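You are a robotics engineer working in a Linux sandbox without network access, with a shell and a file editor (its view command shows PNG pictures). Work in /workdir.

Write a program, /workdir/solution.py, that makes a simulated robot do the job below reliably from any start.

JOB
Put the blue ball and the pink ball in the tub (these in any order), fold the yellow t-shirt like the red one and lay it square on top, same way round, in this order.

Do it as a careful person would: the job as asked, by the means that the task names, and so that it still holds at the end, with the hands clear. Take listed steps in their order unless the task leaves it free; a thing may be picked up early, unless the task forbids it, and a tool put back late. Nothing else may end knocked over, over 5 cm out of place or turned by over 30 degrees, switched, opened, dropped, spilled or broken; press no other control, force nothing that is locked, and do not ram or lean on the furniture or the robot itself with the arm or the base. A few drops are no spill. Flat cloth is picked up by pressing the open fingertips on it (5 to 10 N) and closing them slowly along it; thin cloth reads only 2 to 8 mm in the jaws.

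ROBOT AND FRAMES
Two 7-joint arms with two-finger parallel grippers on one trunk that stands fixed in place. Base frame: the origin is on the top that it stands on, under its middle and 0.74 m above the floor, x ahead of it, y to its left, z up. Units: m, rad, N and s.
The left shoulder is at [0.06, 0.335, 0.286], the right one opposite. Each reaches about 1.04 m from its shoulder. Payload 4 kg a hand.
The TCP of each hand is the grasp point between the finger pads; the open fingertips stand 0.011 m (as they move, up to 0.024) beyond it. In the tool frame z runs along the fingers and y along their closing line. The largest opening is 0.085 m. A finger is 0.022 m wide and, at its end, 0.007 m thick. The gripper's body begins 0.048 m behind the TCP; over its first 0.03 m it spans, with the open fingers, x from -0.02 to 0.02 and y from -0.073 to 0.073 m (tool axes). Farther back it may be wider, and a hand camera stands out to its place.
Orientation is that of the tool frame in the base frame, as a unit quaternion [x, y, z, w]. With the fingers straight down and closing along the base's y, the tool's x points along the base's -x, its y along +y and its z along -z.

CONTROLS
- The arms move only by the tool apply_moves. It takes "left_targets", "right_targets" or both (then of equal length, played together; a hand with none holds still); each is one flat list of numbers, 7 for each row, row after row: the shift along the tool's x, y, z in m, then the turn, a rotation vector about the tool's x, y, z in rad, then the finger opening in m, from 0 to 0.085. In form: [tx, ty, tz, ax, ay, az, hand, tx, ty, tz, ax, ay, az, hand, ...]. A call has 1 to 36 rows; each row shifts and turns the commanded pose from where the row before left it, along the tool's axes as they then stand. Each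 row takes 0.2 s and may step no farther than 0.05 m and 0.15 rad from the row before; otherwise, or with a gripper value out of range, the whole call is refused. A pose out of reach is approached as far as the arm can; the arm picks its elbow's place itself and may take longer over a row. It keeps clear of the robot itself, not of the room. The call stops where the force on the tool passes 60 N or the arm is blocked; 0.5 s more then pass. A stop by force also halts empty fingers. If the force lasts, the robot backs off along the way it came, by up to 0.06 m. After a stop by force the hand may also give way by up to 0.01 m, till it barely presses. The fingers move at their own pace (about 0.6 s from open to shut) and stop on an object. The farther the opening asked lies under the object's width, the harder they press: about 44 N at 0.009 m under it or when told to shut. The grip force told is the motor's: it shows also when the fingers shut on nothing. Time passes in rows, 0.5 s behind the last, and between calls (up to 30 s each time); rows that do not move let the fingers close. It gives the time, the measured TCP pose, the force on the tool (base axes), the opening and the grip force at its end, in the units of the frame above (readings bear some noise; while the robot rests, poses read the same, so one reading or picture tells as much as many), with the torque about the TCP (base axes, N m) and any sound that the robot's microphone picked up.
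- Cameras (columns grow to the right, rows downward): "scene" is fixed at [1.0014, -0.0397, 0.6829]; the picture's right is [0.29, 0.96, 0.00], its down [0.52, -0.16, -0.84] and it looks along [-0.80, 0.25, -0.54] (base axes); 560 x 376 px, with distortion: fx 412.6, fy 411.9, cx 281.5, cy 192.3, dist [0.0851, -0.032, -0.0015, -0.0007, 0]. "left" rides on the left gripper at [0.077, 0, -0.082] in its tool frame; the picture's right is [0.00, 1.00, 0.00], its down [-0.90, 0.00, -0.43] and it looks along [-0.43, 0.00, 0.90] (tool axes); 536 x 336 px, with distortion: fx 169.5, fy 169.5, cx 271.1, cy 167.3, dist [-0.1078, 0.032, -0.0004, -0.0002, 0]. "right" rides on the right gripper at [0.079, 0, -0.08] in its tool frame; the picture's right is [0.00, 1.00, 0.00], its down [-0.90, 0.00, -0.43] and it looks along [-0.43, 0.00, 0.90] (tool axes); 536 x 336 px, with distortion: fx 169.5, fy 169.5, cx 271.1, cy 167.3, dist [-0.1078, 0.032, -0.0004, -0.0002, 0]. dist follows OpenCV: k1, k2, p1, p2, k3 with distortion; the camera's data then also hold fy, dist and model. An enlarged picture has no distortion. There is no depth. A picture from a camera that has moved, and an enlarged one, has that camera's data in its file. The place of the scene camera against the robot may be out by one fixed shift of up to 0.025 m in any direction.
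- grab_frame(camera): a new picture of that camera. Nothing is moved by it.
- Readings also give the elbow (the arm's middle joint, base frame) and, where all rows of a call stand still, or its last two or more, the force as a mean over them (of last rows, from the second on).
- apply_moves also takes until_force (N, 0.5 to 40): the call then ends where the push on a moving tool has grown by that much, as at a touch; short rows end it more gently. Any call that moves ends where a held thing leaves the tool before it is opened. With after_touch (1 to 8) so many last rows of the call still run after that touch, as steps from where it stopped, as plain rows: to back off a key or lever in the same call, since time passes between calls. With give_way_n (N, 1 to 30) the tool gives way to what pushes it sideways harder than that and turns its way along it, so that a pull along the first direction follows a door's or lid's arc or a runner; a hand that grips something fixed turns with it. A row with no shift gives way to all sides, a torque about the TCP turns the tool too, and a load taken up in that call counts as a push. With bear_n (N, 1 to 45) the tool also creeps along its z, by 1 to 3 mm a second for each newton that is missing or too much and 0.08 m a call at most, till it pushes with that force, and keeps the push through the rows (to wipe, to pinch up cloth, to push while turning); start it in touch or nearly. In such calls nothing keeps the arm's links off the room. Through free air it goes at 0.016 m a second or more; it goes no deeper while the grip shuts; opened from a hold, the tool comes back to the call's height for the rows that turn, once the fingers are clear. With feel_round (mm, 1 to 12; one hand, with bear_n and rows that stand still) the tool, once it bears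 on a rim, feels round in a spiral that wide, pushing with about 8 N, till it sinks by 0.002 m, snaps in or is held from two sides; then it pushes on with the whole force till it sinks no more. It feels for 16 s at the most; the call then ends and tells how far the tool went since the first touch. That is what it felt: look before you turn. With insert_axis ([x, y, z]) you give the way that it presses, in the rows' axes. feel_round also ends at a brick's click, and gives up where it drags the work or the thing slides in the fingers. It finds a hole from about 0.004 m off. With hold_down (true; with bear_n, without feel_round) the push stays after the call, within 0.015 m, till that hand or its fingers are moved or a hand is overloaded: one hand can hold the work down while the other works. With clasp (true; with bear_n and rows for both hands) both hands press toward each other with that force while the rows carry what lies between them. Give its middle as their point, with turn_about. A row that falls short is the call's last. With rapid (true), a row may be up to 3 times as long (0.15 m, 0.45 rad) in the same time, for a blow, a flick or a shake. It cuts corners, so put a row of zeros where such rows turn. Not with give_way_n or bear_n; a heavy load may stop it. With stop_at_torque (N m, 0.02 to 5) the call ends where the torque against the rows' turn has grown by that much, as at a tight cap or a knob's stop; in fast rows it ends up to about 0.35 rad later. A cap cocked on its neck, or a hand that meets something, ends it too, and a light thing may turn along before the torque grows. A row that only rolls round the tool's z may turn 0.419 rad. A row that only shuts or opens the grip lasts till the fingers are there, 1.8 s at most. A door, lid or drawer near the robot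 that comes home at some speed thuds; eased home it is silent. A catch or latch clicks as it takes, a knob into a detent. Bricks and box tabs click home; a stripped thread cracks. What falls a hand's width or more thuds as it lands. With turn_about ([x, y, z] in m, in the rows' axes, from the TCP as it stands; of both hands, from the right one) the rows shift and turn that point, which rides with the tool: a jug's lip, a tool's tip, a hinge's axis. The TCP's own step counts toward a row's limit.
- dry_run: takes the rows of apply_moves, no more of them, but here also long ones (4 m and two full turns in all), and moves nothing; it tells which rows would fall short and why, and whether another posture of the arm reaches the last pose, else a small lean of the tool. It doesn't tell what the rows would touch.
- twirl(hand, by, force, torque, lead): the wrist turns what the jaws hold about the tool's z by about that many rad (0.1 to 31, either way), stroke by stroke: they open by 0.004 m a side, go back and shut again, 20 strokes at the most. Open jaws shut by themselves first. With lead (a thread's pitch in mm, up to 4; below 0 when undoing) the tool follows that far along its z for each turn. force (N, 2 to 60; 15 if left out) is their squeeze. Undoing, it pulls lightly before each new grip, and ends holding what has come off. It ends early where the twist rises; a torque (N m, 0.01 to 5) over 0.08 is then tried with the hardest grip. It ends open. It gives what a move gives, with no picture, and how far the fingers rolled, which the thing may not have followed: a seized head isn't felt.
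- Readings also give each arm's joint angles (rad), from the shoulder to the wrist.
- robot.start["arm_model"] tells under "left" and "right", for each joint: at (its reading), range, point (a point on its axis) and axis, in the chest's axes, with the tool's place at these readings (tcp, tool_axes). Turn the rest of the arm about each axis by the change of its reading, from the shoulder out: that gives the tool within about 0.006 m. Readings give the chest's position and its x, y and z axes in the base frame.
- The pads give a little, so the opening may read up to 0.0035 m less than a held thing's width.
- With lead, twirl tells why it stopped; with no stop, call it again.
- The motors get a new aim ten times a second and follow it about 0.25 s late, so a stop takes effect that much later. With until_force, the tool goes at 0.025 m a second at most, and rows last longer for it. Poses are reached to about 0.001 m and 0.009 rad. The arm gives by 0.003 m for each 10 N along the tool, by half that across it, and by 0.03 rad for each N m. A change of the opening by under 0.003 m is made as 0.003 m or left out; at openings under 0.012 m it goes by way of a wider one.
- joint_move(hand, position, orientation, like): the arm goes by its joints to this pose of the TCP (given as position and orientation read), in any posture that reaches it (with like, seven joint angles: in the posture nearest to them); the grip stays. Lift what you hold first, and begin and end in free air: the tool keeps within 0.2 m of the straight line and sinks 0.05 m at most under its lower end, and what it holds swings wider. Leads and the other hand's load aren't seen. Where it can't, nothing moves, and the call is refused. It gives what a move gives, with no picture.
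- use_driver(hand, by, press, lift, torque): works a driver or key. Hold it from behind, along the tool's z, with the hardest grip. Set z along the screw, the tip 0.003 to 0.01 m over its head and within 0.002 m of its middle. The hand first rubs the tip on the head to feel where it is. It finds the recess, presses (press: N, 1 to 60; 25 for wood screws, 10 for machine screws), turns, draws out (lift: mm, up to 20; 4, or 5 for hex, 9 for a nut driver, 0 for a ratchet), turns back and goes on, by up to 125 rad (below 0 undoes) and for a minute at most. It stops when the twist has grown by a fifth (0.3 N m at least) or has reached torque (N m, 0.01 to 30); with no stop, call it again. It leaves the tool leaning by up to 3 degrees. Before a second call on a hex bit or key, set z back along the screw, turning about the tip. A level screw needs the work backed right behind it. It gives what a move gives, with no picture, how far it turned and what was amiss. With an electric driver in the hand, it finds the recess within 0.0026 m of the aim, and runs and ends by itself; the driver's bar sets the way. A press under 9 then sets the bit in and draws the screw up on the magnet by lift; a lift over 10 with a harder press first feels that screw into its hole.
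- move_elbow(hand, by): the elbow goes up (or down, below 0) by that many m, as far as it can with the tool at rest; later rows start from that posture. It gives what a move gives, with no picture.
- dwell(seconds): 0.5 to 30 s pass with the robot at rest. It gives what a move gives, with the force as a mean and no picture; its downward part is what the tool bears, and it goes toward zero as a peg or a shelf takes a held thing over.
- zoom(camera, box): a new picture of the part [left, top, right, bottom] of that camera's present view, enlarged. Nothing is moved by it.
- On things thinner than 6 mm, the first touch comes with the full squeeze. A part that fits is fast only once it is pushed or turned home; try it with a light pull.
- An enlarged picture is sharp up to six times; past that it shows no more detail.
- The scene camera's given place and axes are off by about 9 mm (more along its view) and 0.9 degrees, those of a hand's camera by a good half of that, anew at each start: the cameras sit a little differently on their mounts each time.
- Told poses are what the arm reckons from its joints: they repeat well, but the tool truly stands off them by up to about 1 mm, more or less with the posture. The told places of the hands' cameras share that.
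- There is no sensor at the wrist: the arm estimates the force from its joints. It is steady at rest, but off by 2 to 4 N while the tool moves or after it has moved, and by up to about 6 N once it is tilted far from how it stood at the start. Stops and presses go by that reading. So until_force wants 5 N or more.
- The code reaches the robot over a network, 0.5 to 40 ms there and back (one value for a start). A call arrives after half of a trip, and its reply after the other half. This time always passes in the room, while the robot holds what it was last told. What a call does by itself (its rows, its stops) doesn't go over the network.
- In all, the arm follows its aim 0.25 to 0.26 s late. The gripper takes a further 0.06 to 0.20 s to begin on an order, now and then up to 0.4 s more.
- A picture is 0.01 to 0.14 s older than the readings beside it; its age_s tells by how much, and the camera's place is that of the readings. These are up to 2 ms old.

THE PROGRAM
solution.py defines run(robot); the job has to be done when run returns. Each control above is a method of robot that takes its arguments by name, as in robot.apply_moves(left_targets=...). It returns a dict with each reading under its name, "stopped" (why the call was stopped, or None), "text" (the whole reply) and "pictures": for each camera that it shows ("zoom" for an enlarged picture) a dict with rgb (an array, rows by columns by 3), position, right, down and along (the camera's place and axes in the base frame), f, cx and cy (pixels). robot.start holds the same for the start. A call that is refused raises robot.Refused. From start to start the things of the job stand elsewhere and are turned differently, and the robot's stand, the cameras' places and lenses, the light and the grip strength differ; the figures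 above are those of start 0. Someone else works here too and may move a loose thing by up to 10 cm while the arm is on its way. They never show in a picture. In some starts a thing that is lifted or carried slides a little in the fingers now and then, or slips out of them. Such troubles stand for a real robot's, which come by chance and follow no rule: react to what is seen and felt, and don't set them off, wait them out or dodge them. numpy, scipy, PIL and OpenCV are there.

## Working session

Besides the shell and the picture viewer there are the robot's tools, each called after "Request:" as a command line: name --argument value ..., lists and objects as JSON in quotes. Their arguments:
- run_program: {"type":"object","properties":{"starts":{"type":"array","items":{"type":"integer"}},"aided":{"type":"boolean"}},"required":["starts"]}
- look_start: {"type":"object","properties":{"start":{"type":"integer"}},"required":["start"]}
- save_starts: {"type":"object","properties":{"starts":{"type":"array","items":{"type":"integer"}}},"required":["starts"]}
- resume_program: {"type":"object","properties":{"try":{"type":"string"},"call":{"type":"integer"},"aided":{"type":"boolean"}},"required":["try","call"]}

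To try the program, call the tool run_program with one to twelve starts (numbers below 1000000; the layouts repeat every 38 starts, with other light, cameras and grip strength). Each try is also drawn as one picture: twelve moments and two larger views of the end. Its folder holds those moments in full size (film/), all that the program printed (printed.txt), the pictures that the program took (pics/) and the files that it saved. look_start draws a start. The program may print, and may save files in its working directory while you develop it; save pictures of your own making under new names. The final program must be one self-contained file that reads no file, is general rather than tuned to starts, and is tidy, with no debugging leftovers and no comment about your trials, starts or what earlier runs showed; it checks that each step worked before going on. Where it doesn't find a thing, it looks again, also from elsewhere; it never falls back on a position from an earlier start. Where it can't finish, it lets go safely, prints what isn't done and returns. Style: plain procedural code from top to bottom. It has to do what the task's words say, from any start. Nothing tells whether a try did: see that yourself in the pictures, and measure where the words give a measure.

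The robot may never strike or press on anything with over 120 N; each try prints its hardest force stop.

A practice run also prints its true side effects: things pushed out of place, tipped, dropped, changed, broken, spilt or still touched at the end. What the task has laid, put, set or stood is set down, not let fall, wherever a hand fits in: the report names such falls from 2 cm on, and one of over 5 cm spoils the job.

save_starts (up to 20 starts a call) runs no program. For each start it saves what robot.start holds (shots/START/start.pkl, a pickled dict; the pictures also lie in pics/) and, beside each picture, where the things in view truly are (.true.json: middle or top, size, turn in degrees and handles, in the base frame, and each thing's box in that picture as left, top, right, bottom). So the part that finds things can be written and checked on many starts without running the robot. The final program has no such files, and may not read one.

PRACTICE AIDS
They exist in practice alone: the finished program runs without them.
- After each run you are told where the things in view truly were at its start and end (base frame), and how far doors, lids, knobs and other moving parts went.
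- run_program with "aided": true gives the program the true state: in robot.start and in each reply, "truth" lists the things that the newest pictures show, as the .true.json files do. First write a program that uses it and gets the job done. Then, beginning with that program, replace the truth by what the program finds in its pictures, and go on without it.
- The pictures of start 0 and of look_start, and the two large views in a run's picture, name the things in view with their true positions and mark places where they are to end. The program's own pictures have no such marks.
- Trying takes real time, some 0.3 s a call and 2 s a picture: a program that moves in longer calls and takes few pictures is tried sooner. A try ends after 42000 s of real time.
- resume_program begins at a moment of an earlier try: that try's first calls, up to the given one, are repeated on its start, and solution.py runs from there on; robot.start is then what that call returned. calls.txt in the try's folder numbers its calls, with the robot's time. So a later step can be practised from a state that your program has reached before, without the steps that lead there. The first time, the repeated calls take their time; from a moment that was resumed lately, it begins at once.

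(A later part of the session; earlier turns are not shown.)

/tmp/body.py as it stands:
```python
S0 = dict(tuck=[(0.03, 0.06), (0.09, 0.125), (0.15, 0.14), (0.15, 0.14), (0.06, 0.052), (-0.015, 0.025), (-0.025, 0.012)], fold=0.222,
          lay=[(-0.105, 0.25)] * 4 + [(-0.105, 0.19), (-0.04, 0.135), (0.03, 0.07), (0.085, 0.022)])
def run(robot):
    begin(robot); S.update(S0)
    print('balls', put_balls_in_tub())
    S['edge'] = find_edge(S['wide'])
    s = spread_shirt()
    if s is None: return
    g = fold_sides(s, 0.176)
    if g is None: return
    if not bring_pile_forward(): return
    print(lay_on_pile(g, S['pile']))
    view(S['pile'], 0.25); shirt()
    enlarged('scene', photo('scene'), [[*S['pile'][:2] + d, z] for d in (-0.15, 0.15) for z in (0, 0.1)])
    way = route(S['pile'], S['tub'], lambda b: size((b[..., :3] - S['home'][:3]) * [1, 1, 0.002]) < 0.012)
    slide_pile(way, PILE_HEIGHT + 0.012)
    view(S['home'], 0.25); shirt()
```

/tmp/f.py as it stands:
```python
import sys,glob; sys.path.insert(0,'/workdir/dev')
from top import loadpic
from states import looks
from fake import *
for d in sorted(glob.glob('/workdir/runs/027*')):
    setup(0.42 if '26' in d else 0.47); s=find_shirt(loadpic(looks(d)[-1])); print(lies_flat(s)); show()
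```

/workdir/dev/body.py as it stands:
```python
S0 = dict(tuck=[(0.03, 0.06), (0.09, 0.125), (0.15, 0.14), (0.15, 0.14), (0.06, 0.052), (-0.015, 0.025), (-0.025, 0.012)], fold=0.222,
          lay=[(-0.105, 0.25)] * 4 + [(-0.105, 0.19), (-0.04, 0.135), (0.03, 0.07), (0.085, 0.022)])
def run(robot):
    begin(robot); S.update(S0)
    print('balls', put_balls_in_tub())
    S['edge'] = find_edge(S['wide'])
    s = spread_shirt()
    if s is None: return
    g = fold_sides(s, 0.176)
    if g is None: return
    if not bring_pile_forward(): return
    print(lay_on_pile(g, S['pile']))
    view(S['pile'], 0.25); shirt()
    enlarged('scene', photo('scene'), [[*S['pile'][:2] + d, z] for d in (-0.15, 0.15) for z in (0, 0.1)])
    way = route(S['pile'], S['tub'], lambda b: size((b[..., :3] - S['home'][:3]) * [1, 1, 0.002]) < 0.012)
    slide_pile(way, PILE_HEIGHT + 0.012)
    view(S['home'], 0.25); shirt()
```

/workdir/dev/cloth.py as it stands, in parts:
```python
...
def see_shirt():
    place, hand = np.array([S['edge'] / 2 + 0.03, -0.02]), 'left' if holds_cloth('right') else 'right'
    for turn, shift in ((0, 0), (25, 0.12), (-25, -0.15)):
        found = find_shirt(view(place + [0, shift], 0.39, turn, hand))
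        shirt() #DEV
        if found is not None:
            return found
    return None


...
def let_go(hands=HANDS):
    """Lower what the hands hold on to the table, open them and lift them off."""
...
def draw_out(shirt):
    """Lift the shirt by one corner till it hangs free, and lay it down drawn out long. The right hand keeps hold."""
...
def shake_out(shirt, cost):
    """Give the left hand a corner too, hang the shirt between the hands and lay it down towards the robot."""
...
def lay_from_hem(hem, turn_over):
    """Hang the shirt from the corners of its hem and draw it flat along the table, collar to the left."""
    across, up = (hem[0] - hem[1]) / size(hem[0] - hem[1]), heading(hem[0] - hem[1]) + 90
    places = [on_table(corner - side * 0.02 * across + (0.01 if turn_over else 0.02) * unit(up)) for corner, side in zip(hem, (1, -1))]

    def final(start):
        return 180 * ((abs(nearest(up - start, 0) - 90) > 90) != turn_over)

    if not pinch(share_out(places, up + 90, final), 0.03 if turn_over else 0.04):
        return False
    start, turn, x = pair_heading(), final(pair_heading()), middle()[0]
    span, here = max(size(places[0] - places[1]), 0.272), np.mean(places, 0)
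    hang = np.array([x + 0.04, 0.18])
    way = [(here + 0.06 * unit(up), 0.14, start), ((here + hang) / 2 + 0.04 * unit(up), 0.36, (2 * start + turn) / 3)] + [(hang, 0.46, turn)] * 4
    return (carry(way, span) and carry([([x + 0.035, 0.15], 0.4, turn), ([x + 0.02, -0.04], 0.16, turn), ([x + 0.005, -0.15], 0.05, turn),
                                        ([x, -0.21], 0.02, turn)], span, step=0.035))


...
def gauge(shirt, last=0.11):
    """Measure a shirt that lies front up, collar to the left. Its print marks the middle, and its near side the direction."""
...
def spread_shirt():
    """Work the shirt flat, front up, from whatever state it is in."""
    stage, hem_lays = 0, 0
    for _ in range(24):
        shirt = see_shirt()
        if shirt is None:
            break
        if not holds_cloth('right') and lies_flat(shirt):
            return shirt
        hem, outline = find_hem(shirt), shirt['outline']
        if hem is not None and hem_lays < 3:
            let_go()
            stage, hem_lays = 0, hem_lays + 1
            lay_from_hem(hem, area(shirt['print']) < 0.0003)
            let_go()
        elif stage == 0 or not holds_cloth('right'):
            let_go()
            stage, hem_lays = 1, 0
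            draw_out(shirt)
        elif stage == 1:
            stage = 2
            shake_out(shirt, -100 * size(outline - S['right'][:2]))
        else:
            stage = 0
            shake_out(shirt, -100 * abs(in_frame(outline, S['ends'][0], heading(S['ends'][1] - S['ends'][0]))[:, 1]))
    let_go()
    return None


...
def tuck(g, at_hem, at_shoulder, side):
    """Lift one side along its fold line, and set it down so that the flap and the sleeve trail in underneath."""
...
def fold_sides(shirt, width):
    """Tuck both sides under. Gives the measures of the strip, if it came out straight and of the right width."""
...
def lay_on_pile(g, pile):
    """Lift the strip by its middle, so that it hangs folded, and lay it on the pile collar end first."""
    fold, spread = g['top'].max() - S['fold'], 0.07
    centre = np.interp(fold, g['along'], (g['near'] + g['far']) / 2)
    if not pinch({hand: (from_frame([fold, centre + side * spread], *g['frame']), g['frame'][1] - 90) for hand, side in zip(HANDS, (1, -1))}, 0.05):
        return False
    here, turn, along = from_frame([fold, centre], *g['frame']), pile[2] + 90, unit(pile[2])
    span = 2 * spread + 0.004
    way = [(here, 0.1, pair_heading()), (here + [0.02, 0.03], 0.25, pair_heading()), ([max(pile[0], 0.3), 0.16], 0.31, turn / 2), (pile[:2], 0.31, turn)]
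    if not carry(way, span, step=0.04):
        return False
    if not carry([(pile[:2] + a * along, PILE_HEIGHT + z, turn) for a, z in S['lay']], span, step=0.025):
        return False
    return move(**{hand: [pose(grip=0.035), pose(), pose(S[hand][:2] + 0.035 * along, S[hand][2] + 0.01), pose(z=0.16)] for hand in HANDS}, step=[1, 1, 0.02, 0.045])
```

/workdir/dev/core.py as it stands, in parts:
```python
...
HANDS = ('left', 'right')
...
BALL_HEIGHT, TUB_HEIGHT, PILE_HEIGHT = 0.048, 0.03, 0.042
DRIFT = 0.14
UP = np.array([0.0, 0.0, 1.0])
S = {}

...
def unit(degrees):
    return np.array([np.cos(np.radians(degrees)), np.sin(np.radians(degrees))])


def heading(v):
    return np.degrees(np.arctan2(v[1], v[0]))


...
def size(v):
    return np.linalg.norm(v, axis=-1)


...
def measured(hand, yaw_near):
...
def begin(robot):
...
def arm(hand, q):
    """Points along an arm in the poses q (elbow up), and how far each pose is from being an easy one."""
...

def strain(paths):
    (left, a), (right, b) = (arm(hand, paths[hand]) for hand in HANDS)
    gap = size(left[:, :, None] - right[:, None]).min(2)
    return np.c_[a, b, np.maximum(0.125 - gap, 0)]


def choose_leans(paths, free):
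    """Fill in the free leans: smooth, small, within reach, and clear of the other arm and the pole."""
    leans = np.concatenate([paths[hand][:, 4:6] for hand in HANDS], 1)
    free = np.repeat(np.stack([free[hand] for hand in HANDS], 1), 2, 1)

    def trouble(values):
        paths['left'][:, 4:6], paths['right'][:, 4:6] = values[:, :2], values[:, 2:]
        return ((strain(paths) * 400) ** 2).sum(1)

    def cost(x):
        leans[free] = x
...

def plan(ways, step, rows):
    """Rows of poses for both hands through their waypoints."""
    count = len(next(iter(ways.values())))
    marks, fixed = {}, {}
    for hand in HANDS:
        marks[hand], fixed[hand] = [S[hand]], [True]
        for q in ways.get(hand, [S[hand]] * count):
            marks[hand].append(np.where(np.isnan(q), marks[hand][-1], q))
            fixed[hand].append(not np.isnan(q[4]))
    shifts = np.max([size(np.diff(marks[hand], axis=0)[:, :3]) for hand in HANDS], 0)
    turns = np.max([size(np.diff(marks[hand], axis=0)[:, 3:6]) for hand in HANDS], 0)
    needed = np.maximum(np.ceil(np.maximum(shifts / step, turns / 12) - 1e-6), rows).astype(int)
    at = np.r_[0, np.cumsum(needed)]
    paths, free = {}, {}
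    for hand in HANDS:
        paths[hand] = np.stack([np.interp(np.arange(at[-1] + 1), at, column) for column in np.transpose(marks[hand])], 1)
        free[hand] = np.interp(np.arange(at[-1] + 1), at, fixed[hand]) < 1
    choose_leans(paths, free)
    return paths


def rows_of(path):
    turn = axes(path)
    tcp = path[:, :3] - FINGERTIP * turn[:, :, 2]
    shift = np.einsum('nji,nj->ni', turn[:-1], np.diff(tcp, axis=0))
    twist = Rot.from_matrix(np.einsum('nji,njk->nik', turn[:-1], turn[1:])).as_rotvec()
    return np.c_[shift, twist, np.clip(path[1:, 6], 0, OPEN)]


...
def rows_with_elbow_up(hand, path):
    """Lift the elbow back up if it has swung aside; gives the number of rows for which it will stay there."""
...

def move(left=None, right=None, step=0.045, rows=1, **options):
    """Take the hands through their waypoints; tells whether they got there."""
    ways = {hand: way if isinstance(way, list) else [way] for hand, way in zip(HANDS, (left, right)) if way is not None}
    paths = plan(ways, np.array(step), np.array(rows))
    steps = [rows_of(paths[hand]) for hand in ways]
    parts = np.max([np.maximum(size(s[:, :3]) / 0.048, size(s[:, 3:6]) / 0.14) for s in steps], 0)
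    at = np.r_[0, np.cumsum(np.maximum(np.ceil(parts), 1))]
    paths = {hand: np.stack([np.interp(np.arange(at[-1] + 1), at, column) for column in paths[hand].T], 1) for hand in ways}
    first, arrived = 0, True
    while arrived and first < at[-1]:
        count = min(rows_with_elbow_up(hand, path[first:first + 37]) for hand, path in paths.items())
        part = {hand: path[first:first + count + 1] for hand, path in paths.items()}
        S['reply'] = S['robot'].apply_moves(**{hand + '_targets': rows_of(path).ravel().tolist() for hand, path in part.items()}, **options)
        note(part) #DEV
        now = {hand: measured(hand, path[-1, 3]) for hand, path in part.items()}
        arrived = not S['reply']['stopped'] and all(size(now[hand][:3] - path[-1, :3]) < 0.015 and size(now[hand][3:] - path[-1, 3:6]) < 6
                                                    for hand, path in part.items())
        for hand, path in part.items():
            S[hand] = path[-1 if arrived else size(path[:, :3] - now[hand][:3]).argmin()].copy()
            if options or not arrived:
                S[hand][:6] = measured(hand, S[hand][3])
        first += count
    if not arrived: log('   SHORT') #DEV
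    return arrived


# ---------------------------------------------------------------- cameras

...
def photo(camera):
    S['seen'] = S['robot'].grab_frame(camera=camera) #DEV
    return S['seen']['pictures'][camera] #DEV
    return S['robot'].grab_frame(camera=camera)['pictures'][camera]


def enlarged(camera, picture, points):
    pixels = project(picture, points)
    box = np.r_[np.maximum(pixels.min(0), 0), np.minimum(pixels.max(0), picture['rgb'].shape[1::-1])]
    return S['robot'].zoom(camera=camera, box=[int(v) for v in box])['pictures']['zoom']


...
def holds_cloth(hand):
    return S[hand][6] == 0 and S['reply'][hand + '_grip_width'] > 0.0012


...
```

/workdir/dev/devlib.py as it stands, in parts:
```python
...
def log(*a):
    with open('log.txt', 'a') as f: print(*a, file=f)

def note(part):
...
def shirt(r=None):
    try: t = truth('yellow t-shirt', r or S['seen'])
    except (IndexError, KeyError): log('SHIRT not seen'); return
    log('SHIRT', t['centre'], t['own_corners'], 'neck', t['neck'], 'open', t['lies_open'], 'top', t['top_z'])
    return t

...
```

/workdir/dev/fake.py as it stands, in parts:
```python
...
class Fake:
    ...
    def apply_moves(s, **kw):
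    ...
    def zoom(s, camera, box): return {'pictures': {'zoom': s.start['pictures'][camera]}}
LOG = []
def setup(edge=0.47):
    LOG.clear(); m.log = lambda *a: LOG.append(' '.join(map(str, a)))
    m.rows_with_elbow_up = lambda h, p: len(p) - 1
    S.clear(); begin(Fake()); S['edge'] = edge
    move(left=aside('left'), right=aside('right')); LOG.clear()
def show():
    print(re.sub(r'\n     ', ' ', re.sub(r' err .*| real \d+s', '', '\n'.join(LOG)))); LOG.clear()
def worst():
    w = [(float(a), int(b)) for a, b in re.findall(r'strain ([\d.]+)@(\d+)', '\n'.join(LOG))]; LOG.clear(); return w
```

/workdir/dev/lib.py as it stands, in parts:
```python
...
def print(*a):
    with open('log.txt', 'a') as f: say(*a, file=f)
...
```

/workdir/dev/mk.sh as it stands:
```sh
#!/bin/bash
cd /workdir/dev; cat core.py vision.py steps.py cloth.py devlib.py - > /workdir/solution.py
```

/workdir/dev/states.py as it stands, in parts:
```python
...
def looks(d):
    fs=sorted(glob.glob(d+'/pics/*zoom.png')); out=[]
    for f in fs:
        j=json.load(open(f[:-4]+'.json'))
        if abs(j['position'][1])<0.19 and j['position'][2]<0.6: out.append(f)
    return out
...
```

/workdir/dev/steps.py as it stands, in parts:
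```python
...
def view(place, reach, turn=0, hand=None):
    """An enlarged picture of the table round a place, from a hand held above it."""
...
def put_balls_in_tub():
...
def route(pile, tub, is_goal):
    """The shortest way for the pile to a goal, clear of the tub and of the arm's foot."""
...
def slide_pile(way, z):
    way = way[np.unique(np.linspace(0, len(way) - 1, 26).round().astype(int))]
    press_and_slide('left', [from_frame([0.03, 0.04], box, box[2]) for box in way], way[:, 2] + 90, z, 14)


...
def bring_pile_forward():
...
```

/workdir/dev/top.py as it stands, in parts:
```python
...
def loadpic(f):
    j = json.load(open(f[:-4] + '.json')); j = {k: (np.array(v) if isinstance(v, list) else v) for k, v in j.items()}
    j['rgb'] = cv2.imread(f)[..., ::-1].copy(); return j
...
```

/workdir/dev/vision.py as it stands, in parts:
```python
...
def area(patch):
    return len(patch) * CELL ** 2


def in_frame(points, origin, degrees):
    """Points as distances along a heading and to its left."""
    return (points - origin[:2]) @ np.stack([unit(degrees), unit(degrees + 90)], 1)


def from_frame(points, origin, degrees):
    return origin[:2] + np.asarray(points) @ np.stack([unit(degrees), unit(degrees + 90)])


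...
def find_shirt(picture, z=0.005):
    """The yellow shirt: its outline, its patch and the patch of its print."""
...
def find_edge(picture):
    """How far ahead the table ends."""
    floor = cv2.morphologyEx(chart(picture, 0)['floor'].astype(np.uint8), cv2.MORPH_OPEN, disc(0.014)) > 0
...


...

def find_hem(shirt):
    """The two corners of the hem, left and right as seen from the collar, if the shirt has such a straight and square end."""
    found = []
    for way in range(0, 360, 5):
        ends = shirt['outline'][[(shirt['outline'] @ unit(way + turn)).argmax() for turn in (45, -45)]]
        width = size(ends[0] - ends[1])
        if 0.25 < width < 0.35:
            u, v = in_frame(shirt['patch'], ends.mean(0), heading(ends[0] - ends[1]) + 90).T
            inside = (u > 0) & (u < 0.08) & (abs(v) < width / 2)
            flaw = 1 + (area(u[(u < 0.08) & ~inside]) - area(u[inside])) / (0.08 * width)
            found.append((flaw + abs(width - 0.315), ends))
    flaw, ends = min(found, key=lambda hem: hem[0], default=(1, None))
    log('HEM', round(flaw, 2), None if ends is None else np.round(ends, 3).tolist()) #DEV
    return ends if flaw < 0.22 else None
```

```bash
cd /workdir/dev; python3 - <<'E'
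s=open('cloth.py').read()
s=s.replace("from_frame([fold, centre + side * spread]","from_frame([fold, centre - side * spread]")
s=s.replace("""            stage, hem_lays = 0, hem_lays + 1
            lay_from_hem(hem, area(shirt['print']) < 0.0003)
""","""            lay_from_hem(hem, hem_lays > 0 and area(shirt['print']) < 0.0003)
            stage, hem_lays = 0, hem_lays + 1
""")
s=s.replace("for _ in range(24):\n        shirt = see_shirt()","for _ in range(S.get('tries', 24)):\n        shirt = see_shirt()")
open('cloth.py','w').write(s)
s=open('vision.py').read()
s=s.replace("""            found.append((flaw + abs(width - 0.315), ends))
""","""            if area(shirt['print']) < 0.003 or size(in_frame(shirt['print'].mean(0), ends.mean(0), up) - [0.22, 0]) < 0.05:
                found.append((flaw + abs(width - 0.315), ends))
""").replace("""        width = size(ends[0] - ends[1])
        if 0.25""","""        width, up = size(ends[0] - ends[1]), heading(ends[0] - ends[1]) + 90
        if 0.25""").replace("ends.mean(0), heading(ends[0] - ends[1]) + 90).T","ends.mean(0), up).T")
open('vision.py','w').write(s)
E
sed -i 's/S0 = dict(/S0 = dict(tries=6, /' /tmp/body.py; ./mk.sh < /tmp/body.py; python3 /tmp/f.py | grep -v '^  '
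```

```text
True
GAUGE [ 0.284 -0.02 ] 89 print 0.004 
True
GAUGE [ 0.278 -0.03 ] 88 print 0.0041 
True
GAUGE [ 0.297 -0.019] 86 print 0.0041 
True
GAUGE [ 0.284 -0.023] 82 print 0.0038 
```

Request:
run_program --starts '[25,8]' --aided true

```text
start 25: the program ran to its end; ended at 212 s after 78 calls; force stops 0; side effects: none; picture: runs/029_start25/film.png
truly, at the start (base frame, m): blue ball middle [0.311, 0.327, 0.024], turned 6.0 degrees; tub top [0.38, 0.583, 0.004], turned 82.0 degrees; pink ball middle [0.336, 0.225, 0.024], turned -5.0 degrees; yellow t-shirt middle [0.276, -0.096, 0.029], its own corners (two of the hem, then the upper outer ends) [[0.345, -0.065, 0.002], [0.314, -0.058, 0.001], [0.224, -0.13, 0.001], [0.357, -0.026, 0.002]], the middle of its top edge [0.344, -0.114, 0.036], 22% lying open; tub middle [0.38, 0.583, 0.015], turned 82.0 degrees; folded red t-shirt middle [0.127, 0.548, 0.031], turned 101.0 degrees; folded green t-shirt middle [0.116, 0.536, 0.01], turned 99.0 degrees
truly, at the end (base frame, m): blue ball middle [0.383, 0.618, 0.028], turned 79.0 degrees; tub top [0.379, 0.585, 0.004], turned 82.0 degrees; pink ball middle [0.381, 0.545, 0.028], turned -62.0 degrees; yellow t-shirt middle [0.358, -0.14, 0.016], its own corners (two of the hem, then the upper outer ends) [[0.41, -0.337, 0.019], [0.352, -0.165, 0.001], [0.25, -0.042, 0.006], [0.296, -0.149, 0.001]], the middle of its top edge [0.31, 0.017, 0.01], 33% lying open; tub middle [0.379, 0.585, 0.015], turned 82.0 degrees; folded red t-shirt middle [0.127, 0.548, 0.031], turned 101.0 degrees; folded green t-shirt middle [0.116, 0.536, 0.01], turned 99.0 degrees
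balls True

start 8: the program ran to its end; ended at 192 s after 75 calls; force stops 0; side effects: none; picture: runs/029_start8/film.png
truly, at the start (base frame, m): blue ball middle [0.395, 0.614, 0.024], turned 82.0 degrees; tub top [0.332, 0.747, 0.004], turned 85.0 degrees; pink ball middle [0.411, 0.338, 0.024], turned -4.0 degrees; yellow t-shirt middle [0.295, -0.08, 0.029], its own corners (two of the hem, then the upper outer ends) [[0.36, -0.042, 0.002], [0.329, -0.038, 0.001], [0.247, -0.12, 0.001], [0.368, -0.002, 0.002]], the middle of its top edge [0.364, -0.091, 0.036], 22% lying open; folded red t-shirt middle [0.196, 0.532, 0.031], turned 83.0 degrees; folded green t-shirt middle [0.186, 0.536, 0.01], turned 80.0 degrees; tub middle [0.332, 0.747, 0.015], turned 85.0 degrees
truly, at the end (base frame, m): blue ball middle [0.329, 0.712, 0.028], turned 6.0 degrees; tub top [0.332, 0.748, 0.004], turned 85.0 degrees; pink ball middle [0.331, 0.781, 0.028], turned 70.0 degrees; yellow t-shirt middle [0.281, -0.069, 0.007], its own corners (two of the hem, then the upper outer ends) [[0.103, -0.043, 0.002], [0.132, -0.21, 0.011], [0.442, -0.221, 0.01], [0.324, 0.177, 0.011]], the middle of its top edge [0.468, -0.037, 0.002], 82% lying open
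balls True
```

```bash
cd /workdir/dev; python3 states.py 029 0 99 6 0.0020;  grep -hE "HEM|GAUGE|^   (hem|top|near|far)|SHORT" /workdir/runs/029_*/log.txt | cut -c1-200
```

```text
HEM 1 None
HEM 0.4 [[0.178, -0.01], [0.424, 0.042]]
HEM 0.13 [[0.398, 0.142], [0.424, -0.158]]
   SHORT
HEM 0.16 [[0.432, 0.008], [0.13, -0.086]]
HEM 0.18 [[0.426, -0.224], [0.12, -0.228]]
GAUGE [ 0.31  -0.046] 79 print 0.0041 
   hem [-189, -192, -194, -197, -200, -203, -204, -206, -208, -213, -214, -217, -219] 
   top [180, 183, 189, 196, 192, 187, 186, 185, 186, 191, 195, 184, 175] 
   near [160, 161, 161, 160, 160, 161, 161, 161, 161, 161, 160, 159] 
   far [-151, -149, -149, -154, -156, -156, -156, -155, -154, -153, -155, -157]
HEM 0.14 [[0.422, -0.248], [0.118, -0.23]]
HEM 1 None
HEM 0.49 [[0.426, -0.378], [0.23, -0.106]]
HEM 0.31 [[0.116, 0.194], [0.406, 0.102]]
HEM 0.22 [[0.374, 0.142], [0.376, -0.134]]
HEM 0.29 [[0.428, -0.356], [0.22, -0.082]]
HEM 0.21 [[0.238, 0.214], [0.302, -0.114]]
```

View /workdir/view/a.png

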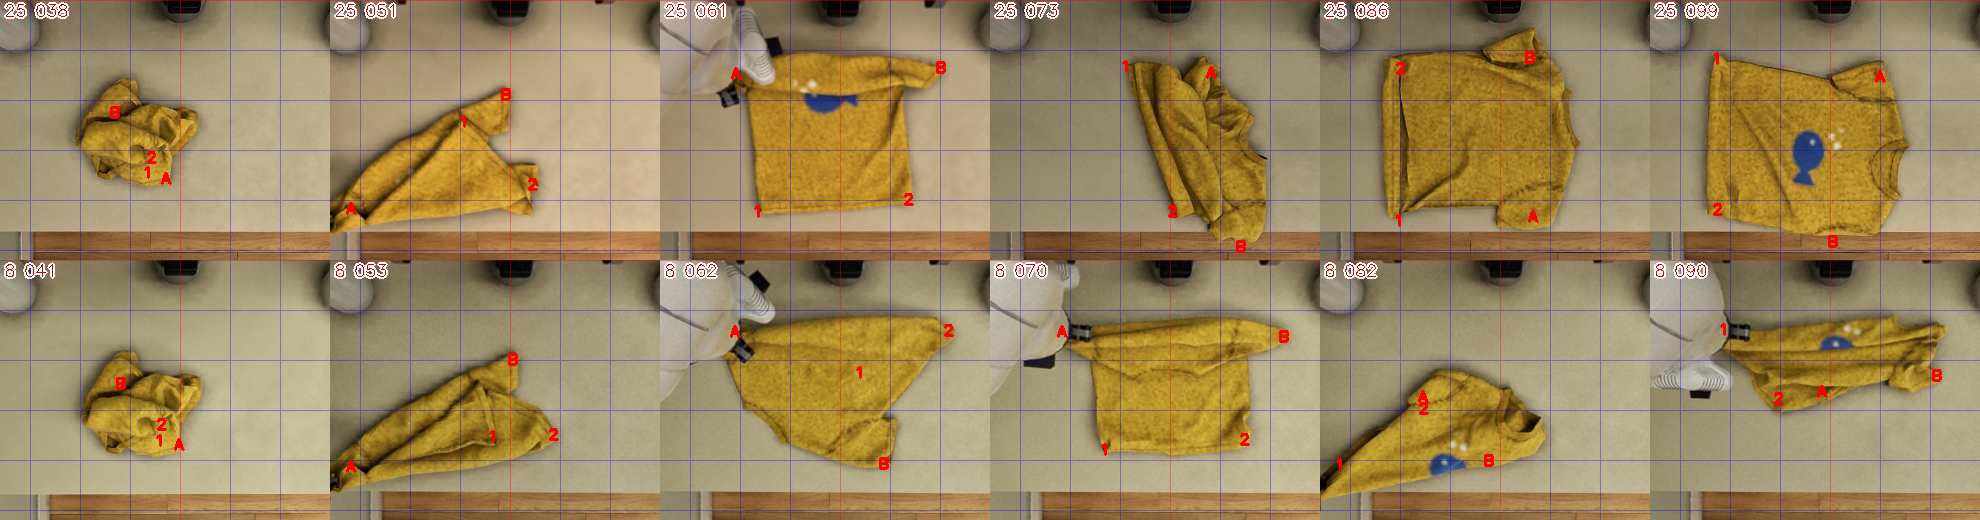

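```bash
cd /workdir/dev; awk '/HEM 0.13/{f=1} /HEM 0.18/{f=0} f' /workdir/runs/029_start25/log.txt | cut -c1-190 | sed 's/ real [0-9]*s//' | head -70
```

```text
HEM 0.13 [[0.398, 0.142], [0.424, -0.158]]
[t=102.9 n=7 strain 0.004@36] 
     R [0.15, -0.213, 0.11] yaw 108 lean [-14.0, -13.0] err [1.0, 0.0, -0.0] w=0.0395 F=[-0.8, 0.7, 0.8] q7=35 elb [0.09, -0.07, -0.02]
[t=108.3 n=23 strain 0.001@37] 
     L [0.38, 0.12, 0.001] yaw -85 lean [0.0, -5.0] err [3.0, 1.0, 1.0] w=0.0032 F=[-2.1, -0.8, 15.1] q7=-104 elb [-0.04, -0.08, -0.01]
     R [0.402, -0.14, 0.0] yaw 95 lean [-0.0, 0.0] err [2.0, 2.0, 2.0] w=0.0032 F=[-3.7, 2.2, 6.1] q7=28 elb [0.05, -0.09, -0.02]
[t=112.5 n=21 strain 0.000@11] stopped in row 18 (left hand): the arm was blocked (arm near the other arm); the commanded pose is now the measured one
     L [0.456, 0.18, 0.46] yaw -156 lean [0.0, -3.0] err [-8.0, 12.0, -32.0] w=0.0032 F=[-1.0, -0.5, -0.3] q7=-151 elb [-0.03, -0.07, -0.0]
     R [0.184, 0.18, 0.46] yaw 0 lean [2.0, 8.0] err [6.0, -70.0, -28.0] w=0.0032 F=[0.4, 0.4, 0.9] q7=-62 elb [0.03, -0.08, 0.03]
    ['stops so far: 1', 'stopped in row 18 (left hand): the arm was blocked (arm near the other arm); the commanded pose is now the measured one']
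   SHORT
[t=115.2 n=10 strain 0.000@0] 
     L [0.409, 0.021, 0.06] yaw -155 lean [0.0, -2.0] err [0.0, 1.0, -1.0] w=0.0032 F=[0.4, -0.1, 1.0] q7=-144 elb [-0.07, -0.09, -0.02]
     R [0.151, -0.061, 0.06] yaw 18 lean [1.0, 3.0] err [-1.0, -1.0, 0.0] w=0.0032 F=[-1.7, 1.3, 2.7] q7=-72 elb [0.04, -0.01, -0.0]
    ['stops so far: 1']
[t=117.6 n=7 strain 0.000@18] 
     L [0.409, 0.021, 0.11] yaw -155 lean [0.0, -1.0] err [0.0, 0.0, 0.0] w=0.0399 F=[-0.9, -0.6, -1.5] q7=-140 elb [-0.06, -0.09, -0.02]
     R [0.151, -0.061, 0.11] yaw 18 lean [-1.0, -2.0] err [-0.0, -1.0, 0.0] w=0.0399 F=[-1.3, 1.1, 0.6] q7=-64 elb [0.05, -0.01, -0.0]
    ['stops so far: 1']
   ELBOW left 0.11 0.17 -> [0.05 0.06] 1.6 s
[t=126.2 n=28 strain 0.000@0] 
     L [0.36, 0.436, 0.286] yaw 0 lean [0.0, 0.0] err [1.0, 0.0, 0.0] w=0.0399 F=[0.0, -0.9, -0.2] q7=-38 elb [0.04, -0.09, -0.01]
     R [0.201, -0.02, 0.366] yaw 0 lean [8.0, 0.0] err [-0.0, -1.0, 0.0] w=0.0833 F=[-1.1, 1.5, 0.7] q7=-74 elb [0.01, -0.0, -0.0]
    ['stops so far: 1']
SHIRT [0.298, 0.051, 0.013] [[0.133, -0.09, 0.003], [0.422, 0.004, 0.002], [0.492, 0.14, -0.021], [0.144, 0.082, 0.019]] neck [0.286, 0.14, 0.002] open 0.45 top 0.052
HEM 0.16 [[0.432, 0.008], [0.13, -0.086]]
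[t=134.1 n=35 strain 0.000@0] 
     L [0.41, 0.012, 0.0] yaw -163 lean [-0.0, -0.0] err [2.0, -1.0, 5.0] w=0.0046 F=[0.1, -1.6, 9.0] q7=-144 elb [-0.05, -0.06, -0.01]
     R [0.146, -0.071, 0.001] yaw 32 lean [-4.0, -3.0] err [-0.0, -1.0, 2.0] w=0.0035 F=[-2.4, 1.9, 6.5] q7=-55 elb [0.05, -0.02, -0.0]
    ['stops so far: 1']
[t=142.3 n=36 strain 0.000@0] 
     L [0.182, 0.188, 0.456] yaw -5 lean [0.0, -0.0] err [-0.0, -1.0, 1.0] w=0.0038 F=[-1.3, 0.3, -0.8] q7=51 elb [0.03, 0.02, -0.0]
     R [0.455, 0.167, 0.456] yaw 185 lean [14.0, 19.0] err [-1.0, 0.0, -2.0] w=0.0035 F=[-1.0, 1.7, -0.7] q7=124 elb [0.05, -0.03, -0.01]
    ['stops so far: 1']
[t=143.6 n=4 strain 0.000@11] 
     L [0.182, 0.18, 0.46] yaw -0 lean [0.0, -0.0] err [-0.0, 0.0, 1.0] w=0.0038 F=[-0.4, 0.2, -1.6] q7=57 elb [0.03, 0.02, -0.0]
     R [0.458, 0.18, 0.46] yaw 187 lean [14.0, 20.0] err [-1.0, -0.0, -1.0] w=0.0035 F=[-0.5, 0.1, 0.8] q7=126 elb [0.05, -0.03, -0.01]
    ['stops so far: 1']
[t=148.7 n=18 strain 0.000@0] 
     L [0.142, -0.21, 0.02] yaw -0 lean [1.0, -1.0] err [-1.0, 1.0, 1.0] w=0.0038 F=[-0.2, 0.1, -0.4] q7=59 elb [-0.09, -0.02, -0.01]
     R [0.418, -0.21, 0.02] yaw 154 lean [3.0, 4.0] err [1.0, 0.0, 1.0] w=0.0035 F=[-1.3, 3.0, -0.9] q7=114 elb [0.02, -0.07, -0.01]
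    ['stops so far: 1']
[t=151.4 n=6 strain 0.000@32] 
     L [0.142, -0.21, 0.11] yaw -0 lean [1.0, -3.0] err [-1.0, 1.0, 1.0] w=0.0399 F=[-0.8, -0.5, -0.4] q7=61 elb [-0.09, -0.02, -0.01]
     R [0.418, -0.21, 0.11] yaw 154 lean [2.0, 3.0] err [1.0, -1.0, 0.0] w=0.0403 F=[-0.1, 1.2, 0.1] q7=121 elb [0.03, -0.07, -0.01]
    ['stops so far: 1']
   ELBOW left 0.09 0.15 -> [0.02 0.06] 1.9 s
[t=160.7 n=34 strain 0.001@37] 
     L [0.36, 0.436, 0.286] yaw 0 lean [0.0, 0.0] err [0.0, 0.0, 2.0] w=0.0399 F=[-0.9, -1.0, -0.1] q7=-1 elb [-0.02, 0.1, -0.01]
     R [0.201, -0.02, 0.366] yaw 0 lean [8.0, 0.0] err [-0.0, -0.0, -0.0] w=0.0836 F=[0.6, 1.5, 0.4] q7=-75 elb [0.02, -0.01, -0.0]
    ['stops so far: 1']
SHIRT [0.263, -0.048, 0.006] [[0.44, -0.203, 0.013], [0.137, -0.198, 0.015], [0.115, 0.058, 0.015], [0.433, 0.066, 0.001]] neck [0.239, 0.137, 0.002] open 0.8 top 0.031
```

```bash
cd /workdir/dev; cp -r /workdir/dev /workdir/dev_bak1; python3 - <<'E'
s=open('core.py').read()
s=s.replace("""def strain(paths):
    (left, a), (right, b) = (arm(hand, paths[hand]) for hand in HANDS)
    gap = size(left[:, :, None] - right[:, None]).min(2)
    return np.c_[a, b, np.maximum(0.125 - gap, 0)]


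def choose_leans(paths, free):
    \"\"\"Fill in the free leans: smooth, small, within reach, and clear of the other arm and the pole.\"\"\"
    leans = np.concatenate([paths[hand][:, 4:6] for hand in HANDS], 1)
    free = np.repeat(np.stack([free[hand] for hand in HANDS], 1), 2, 1)
""","""def strain(paths, room=0.125):
    (left, a), (right, b) = (arm(hand, paths[hand]) for hand in HANDS)
    gap = (size(left[:, :, None] - right[:, None]) - SWING[:, None] - SWING).min(2)
    return np.c_[a, b, np.maximum(room - gap, 0)]


def choose_leans(paths, room):
    \"\"\"Fill in the free leans: smooth, small, within reach, and clear of the other arm and the pole.\"\"\"
    leans = np.concatenate([paths[hand][:, 4:6] for hand in HANDS], 1)
    free = np.repeat(np.stack([paths[hand][:, 7] > 0 for hand in HANDS], 1), 2, 1)
""").replace("return ((strain(paths) * 400) ** 2).sum(1)\n\n    def cost","return ((strain(paths, room) * 400) ** 2).sum(1)\n\n    def cost")
s=s.replace("DRIFT = 0.14\n","DRIFT = 0.14\nSWING = np.interp(np.arange(18), [3, 8, 12], [0, 0.07, 0])\n")
a=s.index('def plan('); b=s.index('def rows_of')
s=s[:a]+'''def stretched(marks, counts):
    """Rows that go from mark to mark in so many even steps each."""
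    at = np.r_[0, np.cumsum(counts)]
    return np.stack([np.interp(np.arange(at[-1] + 1), at, column) for column in np.transpose(marks)], 1)


def plan(ways, step, rows):
    """Rows of poses for both hands through their waypoints. An eighth column tells where the lean is free."""
    count, marks = len(next(iter(ways.values()))), {}
    for hand in HANDS:
        marks[hand] = [np.r_[S[hand], 0]]
        for q in ways.get(hand, [S[hand]] * count):
            marks[hand].append(np.r_[np.where(np.isnan(q), marks[hand][-1][:7], q), np.isnan(q[4])])
    changes = np.diff(list(marks.values()), axis=1)
    needed = np.maximum(size(changes[..., :3]) / step, size(changes[..., 3:6]) / 12).max(0)
    return {hand: stretched(marks[hand], np.maximum(np.ceil(needed - 1e-6), rows)) for hand in HANDS}


'''+s[b:]
a=s.index('def move('); b=s.index('# ---------------------------------------------------------------- cameras')
s=s[:a]+'''def play(paths, hands, options):
    """Play the rows of the hands that move. Gives the rows that are left where the arms fell short."""
    steps = np.array([rows_of(paths[hand]) for hand in hands])
    counts = np.maximum(np.ceil(np.maximum(size(steps[..., :3]) / 0.048, size(steps[..., 3:6]) / 0.14).max(0)), 1)
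    paths = {hand: stretched(path, counts) for hand, path in paths.items()}
    while len(paths['left']) > 1:
        count = min(rows_with_elbow_up(hand, paths[hand][:37]) for hand in hands)
        part = {hand: paths[hand][:count + 1, :7] for hand in hands}
        S['reply'] = S['robot'].apply_moves(**{hand + '_targets': rows_of(path).ravel().tolist() for hand, path in part.items()}, **options)
        note(part) #DEV
        misses = {hand: part[hand][:, :6] - measured(hand, part[hand][-1, 3]) for hand in hands}
        arrived = not S['reply']['stopped'] and all(size(miss[-1, :3]) < 0.015 and size(miss[-1, 3:]) < 6 for miss in misses.values())
        reached = {hand: count if arrived else (size(miss[:, :3]) + size(miss[:, 3:]) / 500).argmin() for hand, miss in misses.items()}
        for hand in hands:
            S[hand] = part[hand][reached[hand]].copy()
            if options or not arrived:
                S[hand][:6] = measured(hand, S[hand][3])
        if not arrived:
            log('   SHORT') #DEV
            return {hand: np.r_[[np.r_[S[hand], 0]], path[min(reached.values()):]] for hand, path in paths.items()}
        paths = {hand: path[count:] for hand, path in paths.items()}
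    return None


def move(left=None, right=None, step=0.045, rows=1, **options):
    """Take the hands through their waypoints, with more room between the arms if they block each other. Tells whether they got there."""
    ways = {hand: way if isinstance(way, list) else [way] for hand, way in zip(HANDS, (left, right)) if way is not None}
    paths = plan(ways, np.array(step), np.array(rows))
    for room in (0.125, 0.165):
        choose_leans(paths, room)
        paths = play(paths, list(ways), options)
        if paths is None or options or 'force' in (S['reply']['stopped'] or ''):
            break
        for hand in HANDS:
            S['reply'] = S['robot'].move_elbow(hand=hand, by=0.1)
    return paths is None


'''+s[b:]
open('core.py','w').write(s)

s=open('vision.py').read()
a=s.index('def find_hem')
s=s[:a]+'''def find_hem(shirt, towards):
    """The two corners of the hem, left and right as seen from the collar, if the shirt has such a straight and square end that way."""
    found = []
    for way in range(towards - 25, towards + 26, 5):
        ends = shirt['outline'][[(shirt['outline'] @ unit(way + turn)).argmax() for turn in (45, -45)]]
        width, up = size(ends[0] - ends[1]), heading(ends[0] - ends[1]) + 90
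        if 0.25 < width < 0.35:
            u, v = in_frame(shirt['patch'], ends.mean(0), up).T
            inside = (u > 0) & (u < 0.08) & (abs(v) < width / 2)
            flaw = 1 + (area(u[(u < 0.08) & ~inside]) - area(u[inside])) / (0.08 * width)
            if area(shirt['print']) < 0.003 or size(in_frame(shirt['print'].mean(0), ends.mean(0), up) - [0.22, 0]) < 0.06:
                found.append((flaw + abs(width - 0.315), ends))
    flaw, ends = min(found, key=lambda hem: hem[0], default=(1, None))
    log('HEM', round(flaw, 2), None if ends is None else np.round(ends, 3).tolist()) #DEV
    return ends if flaw < 0.27 else None
'''
open('vision.py','w').write(s)
s=open('cloth.py').read()
s=s.replace("hem, outline = find_hem(shirt), shirt['outline']","hem, outline = find_hem(shirt, -90 if hem_lays else 0), shirt['outline']")
s=s.replace("""    hang = np.array([x + 0.04, 0.18])
""","""    hang = np.array([x + 0.01, 0.18])
""").replace("""[([x + 0.035, 0.15], 0.4, turn), ([x + 0.02, -0.04], 0.16, turn), ([x + 0.005, -0.15], 0.05, turn),
                                        ([x, -0.21], 0.02, turn)]""","""[([x + 0.01, 0.15], 0.4, turn), ([x + 0.005, -0.04], 0.16, turn), ([x, -0.15], 0.05, turn),
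                                        ([x, -0.21], 0.02, turn)]""")
open('cloth.py','w').write(s)
E
./mk.sh < /tmp/body.py; cat > /tmp/f.py <<'E'
import sys,glob; sys.path.insert(0,'/workdir/dev')
from top import loadpic
from states import looks
from fake import *
import time
for E in (0.47,0.37):
  for flip in (0,1):
    setup(E); S.update(S0); view([0.26,-0.02],0.39); LOG.clear()
    lay_from_hem(np.array([[0.398, 0.142], [0.424, -0.158]])-[0.47-E,0],flip); show() if E>0.4 else print(worst())
for E in (0.47,0.37):
    setup(E); S.update(S0)
    s=find_shirt(loadpic(sorted(glob.glob('/workdir/runs/024_start%d/pics/*zoom.png'%(20 if E>0.4 else 5)))[1]))
    view([0.26,-0.02],0.39); draw_out(s); view([0.26,-0.02],0.39,0,'left'); shake_out(s,0); view([0.26,-0.02],0.39,0,'left'); let_go(); print(worst())
setup(); S.update(S0); s=find_shirt(loadpic(looks('/workdir/runs/027_start12')[-1])); view([0.26,-0.02],0.39)
g=gauge(s,0); LOG.clear(); tuck(g,0.088,0.088,1); view([0.26,-0.02],0.39); tuck(g,-0.088,-0.088,-1);  view([0.26,-0.02],0.39); print(worst())
for p in ([0.3,0.37,21],[0.24,0.48,34],[0.29,0.34,-2],[0.3,0.47,-4],[0.31,0.38,42]):
    setup(); S.update(S0); view([0.26,-0.02],0.39); view(p[:2],0.36); LOG.clear(); lay_on_pile(g,np.array(p)); view(p[:2],0.25); print(p,worst()) if p[2]!=21 else show()
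E
time python3 /tmp/f.py; grep -n "" /workdir/runs/029_start25/calls.txt | sed -n 36,52p | cut -c1-120
```

```text
[t=15.1 n=25 strain 0.000@0]  L [0.38, 0.12, 0.001] yaw -85 lean [0.0, -5.0] R [0.402, -0.14, 0.0] yaw 95 lean [-0.0, 0.0]
[t=20.8 n=26 strain 0.000@29]  L [0.426, 0.18, 0.46] yaw -158 lean [5.0, -11.0] R [0.154, 0.18, 0.46] yaw 0 lean [-0.0, 12.0]
[t=24.9 n=18 strain 0.000@10]  L [0.416, -0.21, 0.02] yaw -158 lean [-7.0, -19.0] R [0.144, -0.21, 0.02] yaw 0 lean [-18.0, -13.0]
[t=15.1 n=25 strain 0.000@0]  L [0.39, 0.121, 0.0] yaw -85 lean [0.0, -0.0] R [0.412, -0.139, 0.0] yaw -85 lean [0.0, -0.0]
[t=20.6 n=25 strain 0.000@11]  L [0.154, 0.18, 0.46] yaw -0 lean [0.0, 0.0] R [0.426, 0.18, 0.46] yaw -0 lean [13.0, 18.0]
[t=24.7 n=18 strain 0.000@32]  L [0.144, -0.21, 0.02] yaw -0 lean [0.0, -5.0] R [0.416, -0.21, 0.02] yaw -0 lean [2.0, 6.0]
[(0.0, 0), (0.0, 29), (0.001, 10)]
[(0.0, 0), (0.0, 11), (0.0, 11)]
[(0.0, 0), (0.0, 0), (0.0, 0), (0.0, 0), (0.0, 0), (0.0, 0), (0.0, 0), (0.0, 0), (0.035, 36), (0.035, 36)]
[(0.0, 0), (0.0, 0), (0.0, 12), (0.0, 0), (0.0, 0), (0.0, 0), (0.0, 0), (0.0, 0), (0.033, 36), (0.033, 36)]
[(0.0, 0), (0.0, 10), (0.0, 10), (0.0, 0), (0.0, 0), (0.0, 10), (0.0, 0), (0.0, 0)]
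[t=17.0 n=19 strain 0.002@9]  L [0.347, -0.069, 0.003] yaw 13 lean [-15.0, -3.0] R [0.207, -0.064, 0.003] yaw -17 lean [14.0, -4.0]
[t=22.9 n=27 strain 0.000@36]  L [0.274, 0.437, 0.31] yaw 126 lean [-11.0, -16.0] R [0.326, 0.303, 0.31] yaw 96 lean [10.0, 16.0]
[t=27.8 n=22 strain 0.000@36]  L [0.354, 0.468, 0.064] yaw 126 lean [1.0, -13.0] R [0.405, 0.333, 0.064] yaw 96 lean [-2.0, 13.0]
[t=29.5 n=6 strain 0.000@11]  L [0.386, 0.48, 0.16] yaw 126 lean [1.0, -10.0] R [0.438, 0.346, 0.16] yaw 96 lean [4.0, 19.0]
[t=34.0 n=20 strain 0.002@9]  L [0.237, 0.37, 0.366] yaw 0 lean [8.0, 0.0] R [0.36, -0.436, 0.286] yaw 0 lean [0.0, 0.0]
[0.24, 0.48, 34] [(0.003, 9), (0.0, 36), (0.0, 11), (0.0, 11), (0.003, 9)]
[0.29, 0.34, -2] [(0.008, 9), (0.0, 36), (0.0, 36), (0.0, 36), (0.008, 9)]
[0.3, 0.47, -4] [(0.0, 36), (0.0, 11), (0.0, 11), (0.0, 11), (0.0, 11)]
[0.31, 0.38, 42] [(0.0, 36), (0.0, 36), (0.0, 11), (0.0, 11), (0.0, 11), (0.0, 11)]
36:36 75.2 s apply_moves
37:37 76.5 s move_elbow
38:38 77.8 s apply_moves
39:39 77.8 s grab_frame
40:40 77.8 s zoom
41:41 80.7 s move_elbow
42:42 83.8 s apply_moves
43:43 91.8 s apply_moves
44:44 94.8 s apply_moves
45:45 98.8 s apply_moves
46:46 98.8 s grab_frame
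47:47 98.8 s zoom
48:48 102.9 s apply_moves
49:49 108.3 s apply_moves
50:50 112.5 s apply_moves
51:51 115.2 s apply_moves
52:52 117.6 s apply_moves
real	0m18.957s
user	0m34.686s
sys	0m0.260s
```

```bash
cd /workdir/dev; python3 - <<'E'
s=open('cloth.py').read()
s=s.replace("""    place, hand = np.array([S['edge'] / 2 + 0.03, -0.02]), 'left' if holds_cloth('right') else 'right'
""","""    hand = 'left' if holds_cloth('right') else 'right'
    place = np.array([S['edge'] / 2 + 0.03, 0.03 if hand == 'left' else -0.02])
""")
open('cloth.py','w').write(s)
E
cat > /tmp/body.py <<'E'
S0 = dict(tries=6, tuck=[(0.03, 0.06), (0.09, 0.125), (0.15, 0.14), (0.15, 0.14), (0.06, 0.052), (-0.015, 0.025), (-0.025, 0.012)], fold=0.222,
          lay=[(-0.105, 0.25)] * 4 + [(-0.105, 0.19), (-0.04, 0.135), (0.03, 0.07), (0.085, 0.022)])
def run(robot):
    begin(robot); S.update(S0)
    if robot.start['time'] < 1:
        print('balls', put_balls_in_tub())
        S['edge'] = find_edge(S['wide'])
    else: S['edge'] = 0.47
    s = spread_shirt()
    if s is None: return
    g = fold_sides(s, 0.176)
    if g is None: return
    if not bring_pile_forward(): return
    pile_truth()
    print(lay_on_pile(g, S['pile']))
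    view(S['pile'], 0.2); report()
    enlarged('scene', photo('scene'), [[*S['pile'][:2] + d, z] for d in (-0.15, 0.15) for z in (0, 0.1)])
    way = route(S['pile'], S['tub'], lambda b: size((b[..., :3] - S['home'][:3]) * [1, 1, 0.002]) < 0.012)
    slide_pile(way, PILE_HEIGHT + 0.012)
    view(S['home'], 0.2); report()
E
cat >> devlib.py <<'E'

def pile_truth():
    for t in S['seen'].get('truth', []):
        if t['name'] == 'folded red t-shirt': S['red'] = t; log('RED', t)

def report():
    pile_truth(); t = shirt()
    if t and 'red' in S:
        r = S['red']; o = np.array(r['centre'][:2]); a = r['yaw_deg'] - 90 if 'yaw_deg' in r else r.get('turn', 0) - 90
        f = lambda p: np.round(np.r_[in_frame(np.array(p[:2]), o, a), p[2]] * 1000).astype(int).tolist()
        log('REL centre', f(t['centre']), 'corners', [f(c) for c in t['own_corners']], 'neck', f(t['neck']))
E
python3 -c "
import json,glob
print([t for t in json.load(open(glob.glob('/workdir/shots/25/pics/*scene.true.json')[0]))])" | cut -c1-1800
```

```text
['time_s', 'things']
```

```bash
cd /workdir/dev; python3 -c "
import json,glob
for t in json.load(open(glob.glob('/workdir/shots/25/pics/*scene.true.json')[0]))['things']:
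    if 'shirt' in t['name']: print(t)"
```

```text
{'name': 'yellow t-shirt', 'centre': [0.276, -0.096, 0.029], 'corners': [[0.373, -0.028, 0.004], [0.228, 0.032, 0.002], [0.163, -0.117, 0.01], [0.29, -0.196, 0.031]], 'top_z': 0.097, 'own_corners': [[0.345, -0.065, 0.002], [0.314, -0.058, 0.001], [0.224, -0.13, 0.001], [0.357, -0.026, 0.002]], 'lies_open': 0.22, 'neck': [0.344, -0.114, 0.036], 'box': [96, 220, 204, 292]}
{'name': 'folded red t-shirt', 'centre': [0.127, 0.548, 0.031], 'size': [0.189, 0.229, 0.021], 'yaw': 101.0, 'tilt': 0, 'foot_top_z': [0.021, 0.042], 'box': [347, 151, 439, 212]}
{'name': 'folded green t-shirt', 'centre': [0.116, 0.536, 0.01], 'size': [0.189, 0.229, 0.021], 'yaw': 99.0, 'tilt': 0, 'foot_top_z': [-0.002, 0.022], 'box': [344, 167, 433, 217]}
```

```bash
cd /workdir/dev; sed -i "s/a = r\['yaw_deg'\] - 90 if 'yaw_deg' in r else r.get('turn', 0) - 90/a = r['yaw'] - 90/; s/log('RED', t)/log('RED', t['centre'], t['yaw'])/" devlib.py; ./mk.sh < /tmp/body.py
```

```text
(no output)
```

Request:
resume_program --try "runs/029_start25" --call 45 --aided true

```text
start 25: the program ran to its end; ended at 236 s after 56 calls; force stops 0; side effects: none; picture: runs/030_start25/film.png
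truly, at the start (base frame, m): blue ball middle [0.311, 0.327, 0.024], turned 6.0 degrees; tub top [0.38, 0.583, 0.004], turned 82.0 degrees; pink ball middle [0.336, 0.225, 0.024], turned -5.0 degrees; yellow t-shirt middle [0.276, -0.096, 0.029], its own corners (two of the hem, then the upper outer ends) [[0.345, -0.065, 0.002], [0.314, -0.058, 0.001], [0.224, -0.13, 0.001], [0.357, -0.026, 0.002]], the middle of its top edge [0.344, -0.114, 0.036], 22% lying open; tub middle [0.38, 0.583, 0.015], turned 82.0 degrees; folded red t-shirt middle [0.127, 0.548, 0.031], turned 101.0 degrees; folded green t-shirt middle [0.116, 0.536, 0.01], turned 99.0 degrees
truly, at the end (base frame, m): blue ball middle [0.383, 0.618, 0.028], turned 79.0 degrees; tub top [0.379, 0.585, 0.004], turned 82.0 degrees; pink ball middle [0.381, 0.545, 0.028], turned -62.0 degrees; yellow t-shirt middle [0.148, 0.554, 0.053], its own corners (two of the hem, then the upper outer ends) [[0.121, 0.428, 0.055], [0.026, 0.591, 0.038], [0.073, 0.551, 0.059], [0.117, 0.511, 0.047]], the middle of its top edge [0.049, 0.521, 0.044], 32% lying open; folded red t-shirt middle [0.147, 0.541, 0.031], turned 108.0 degrees; folded green t-shirt middle [0.138, 0.524, 0.01], turned 105.0 degrees
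True
```

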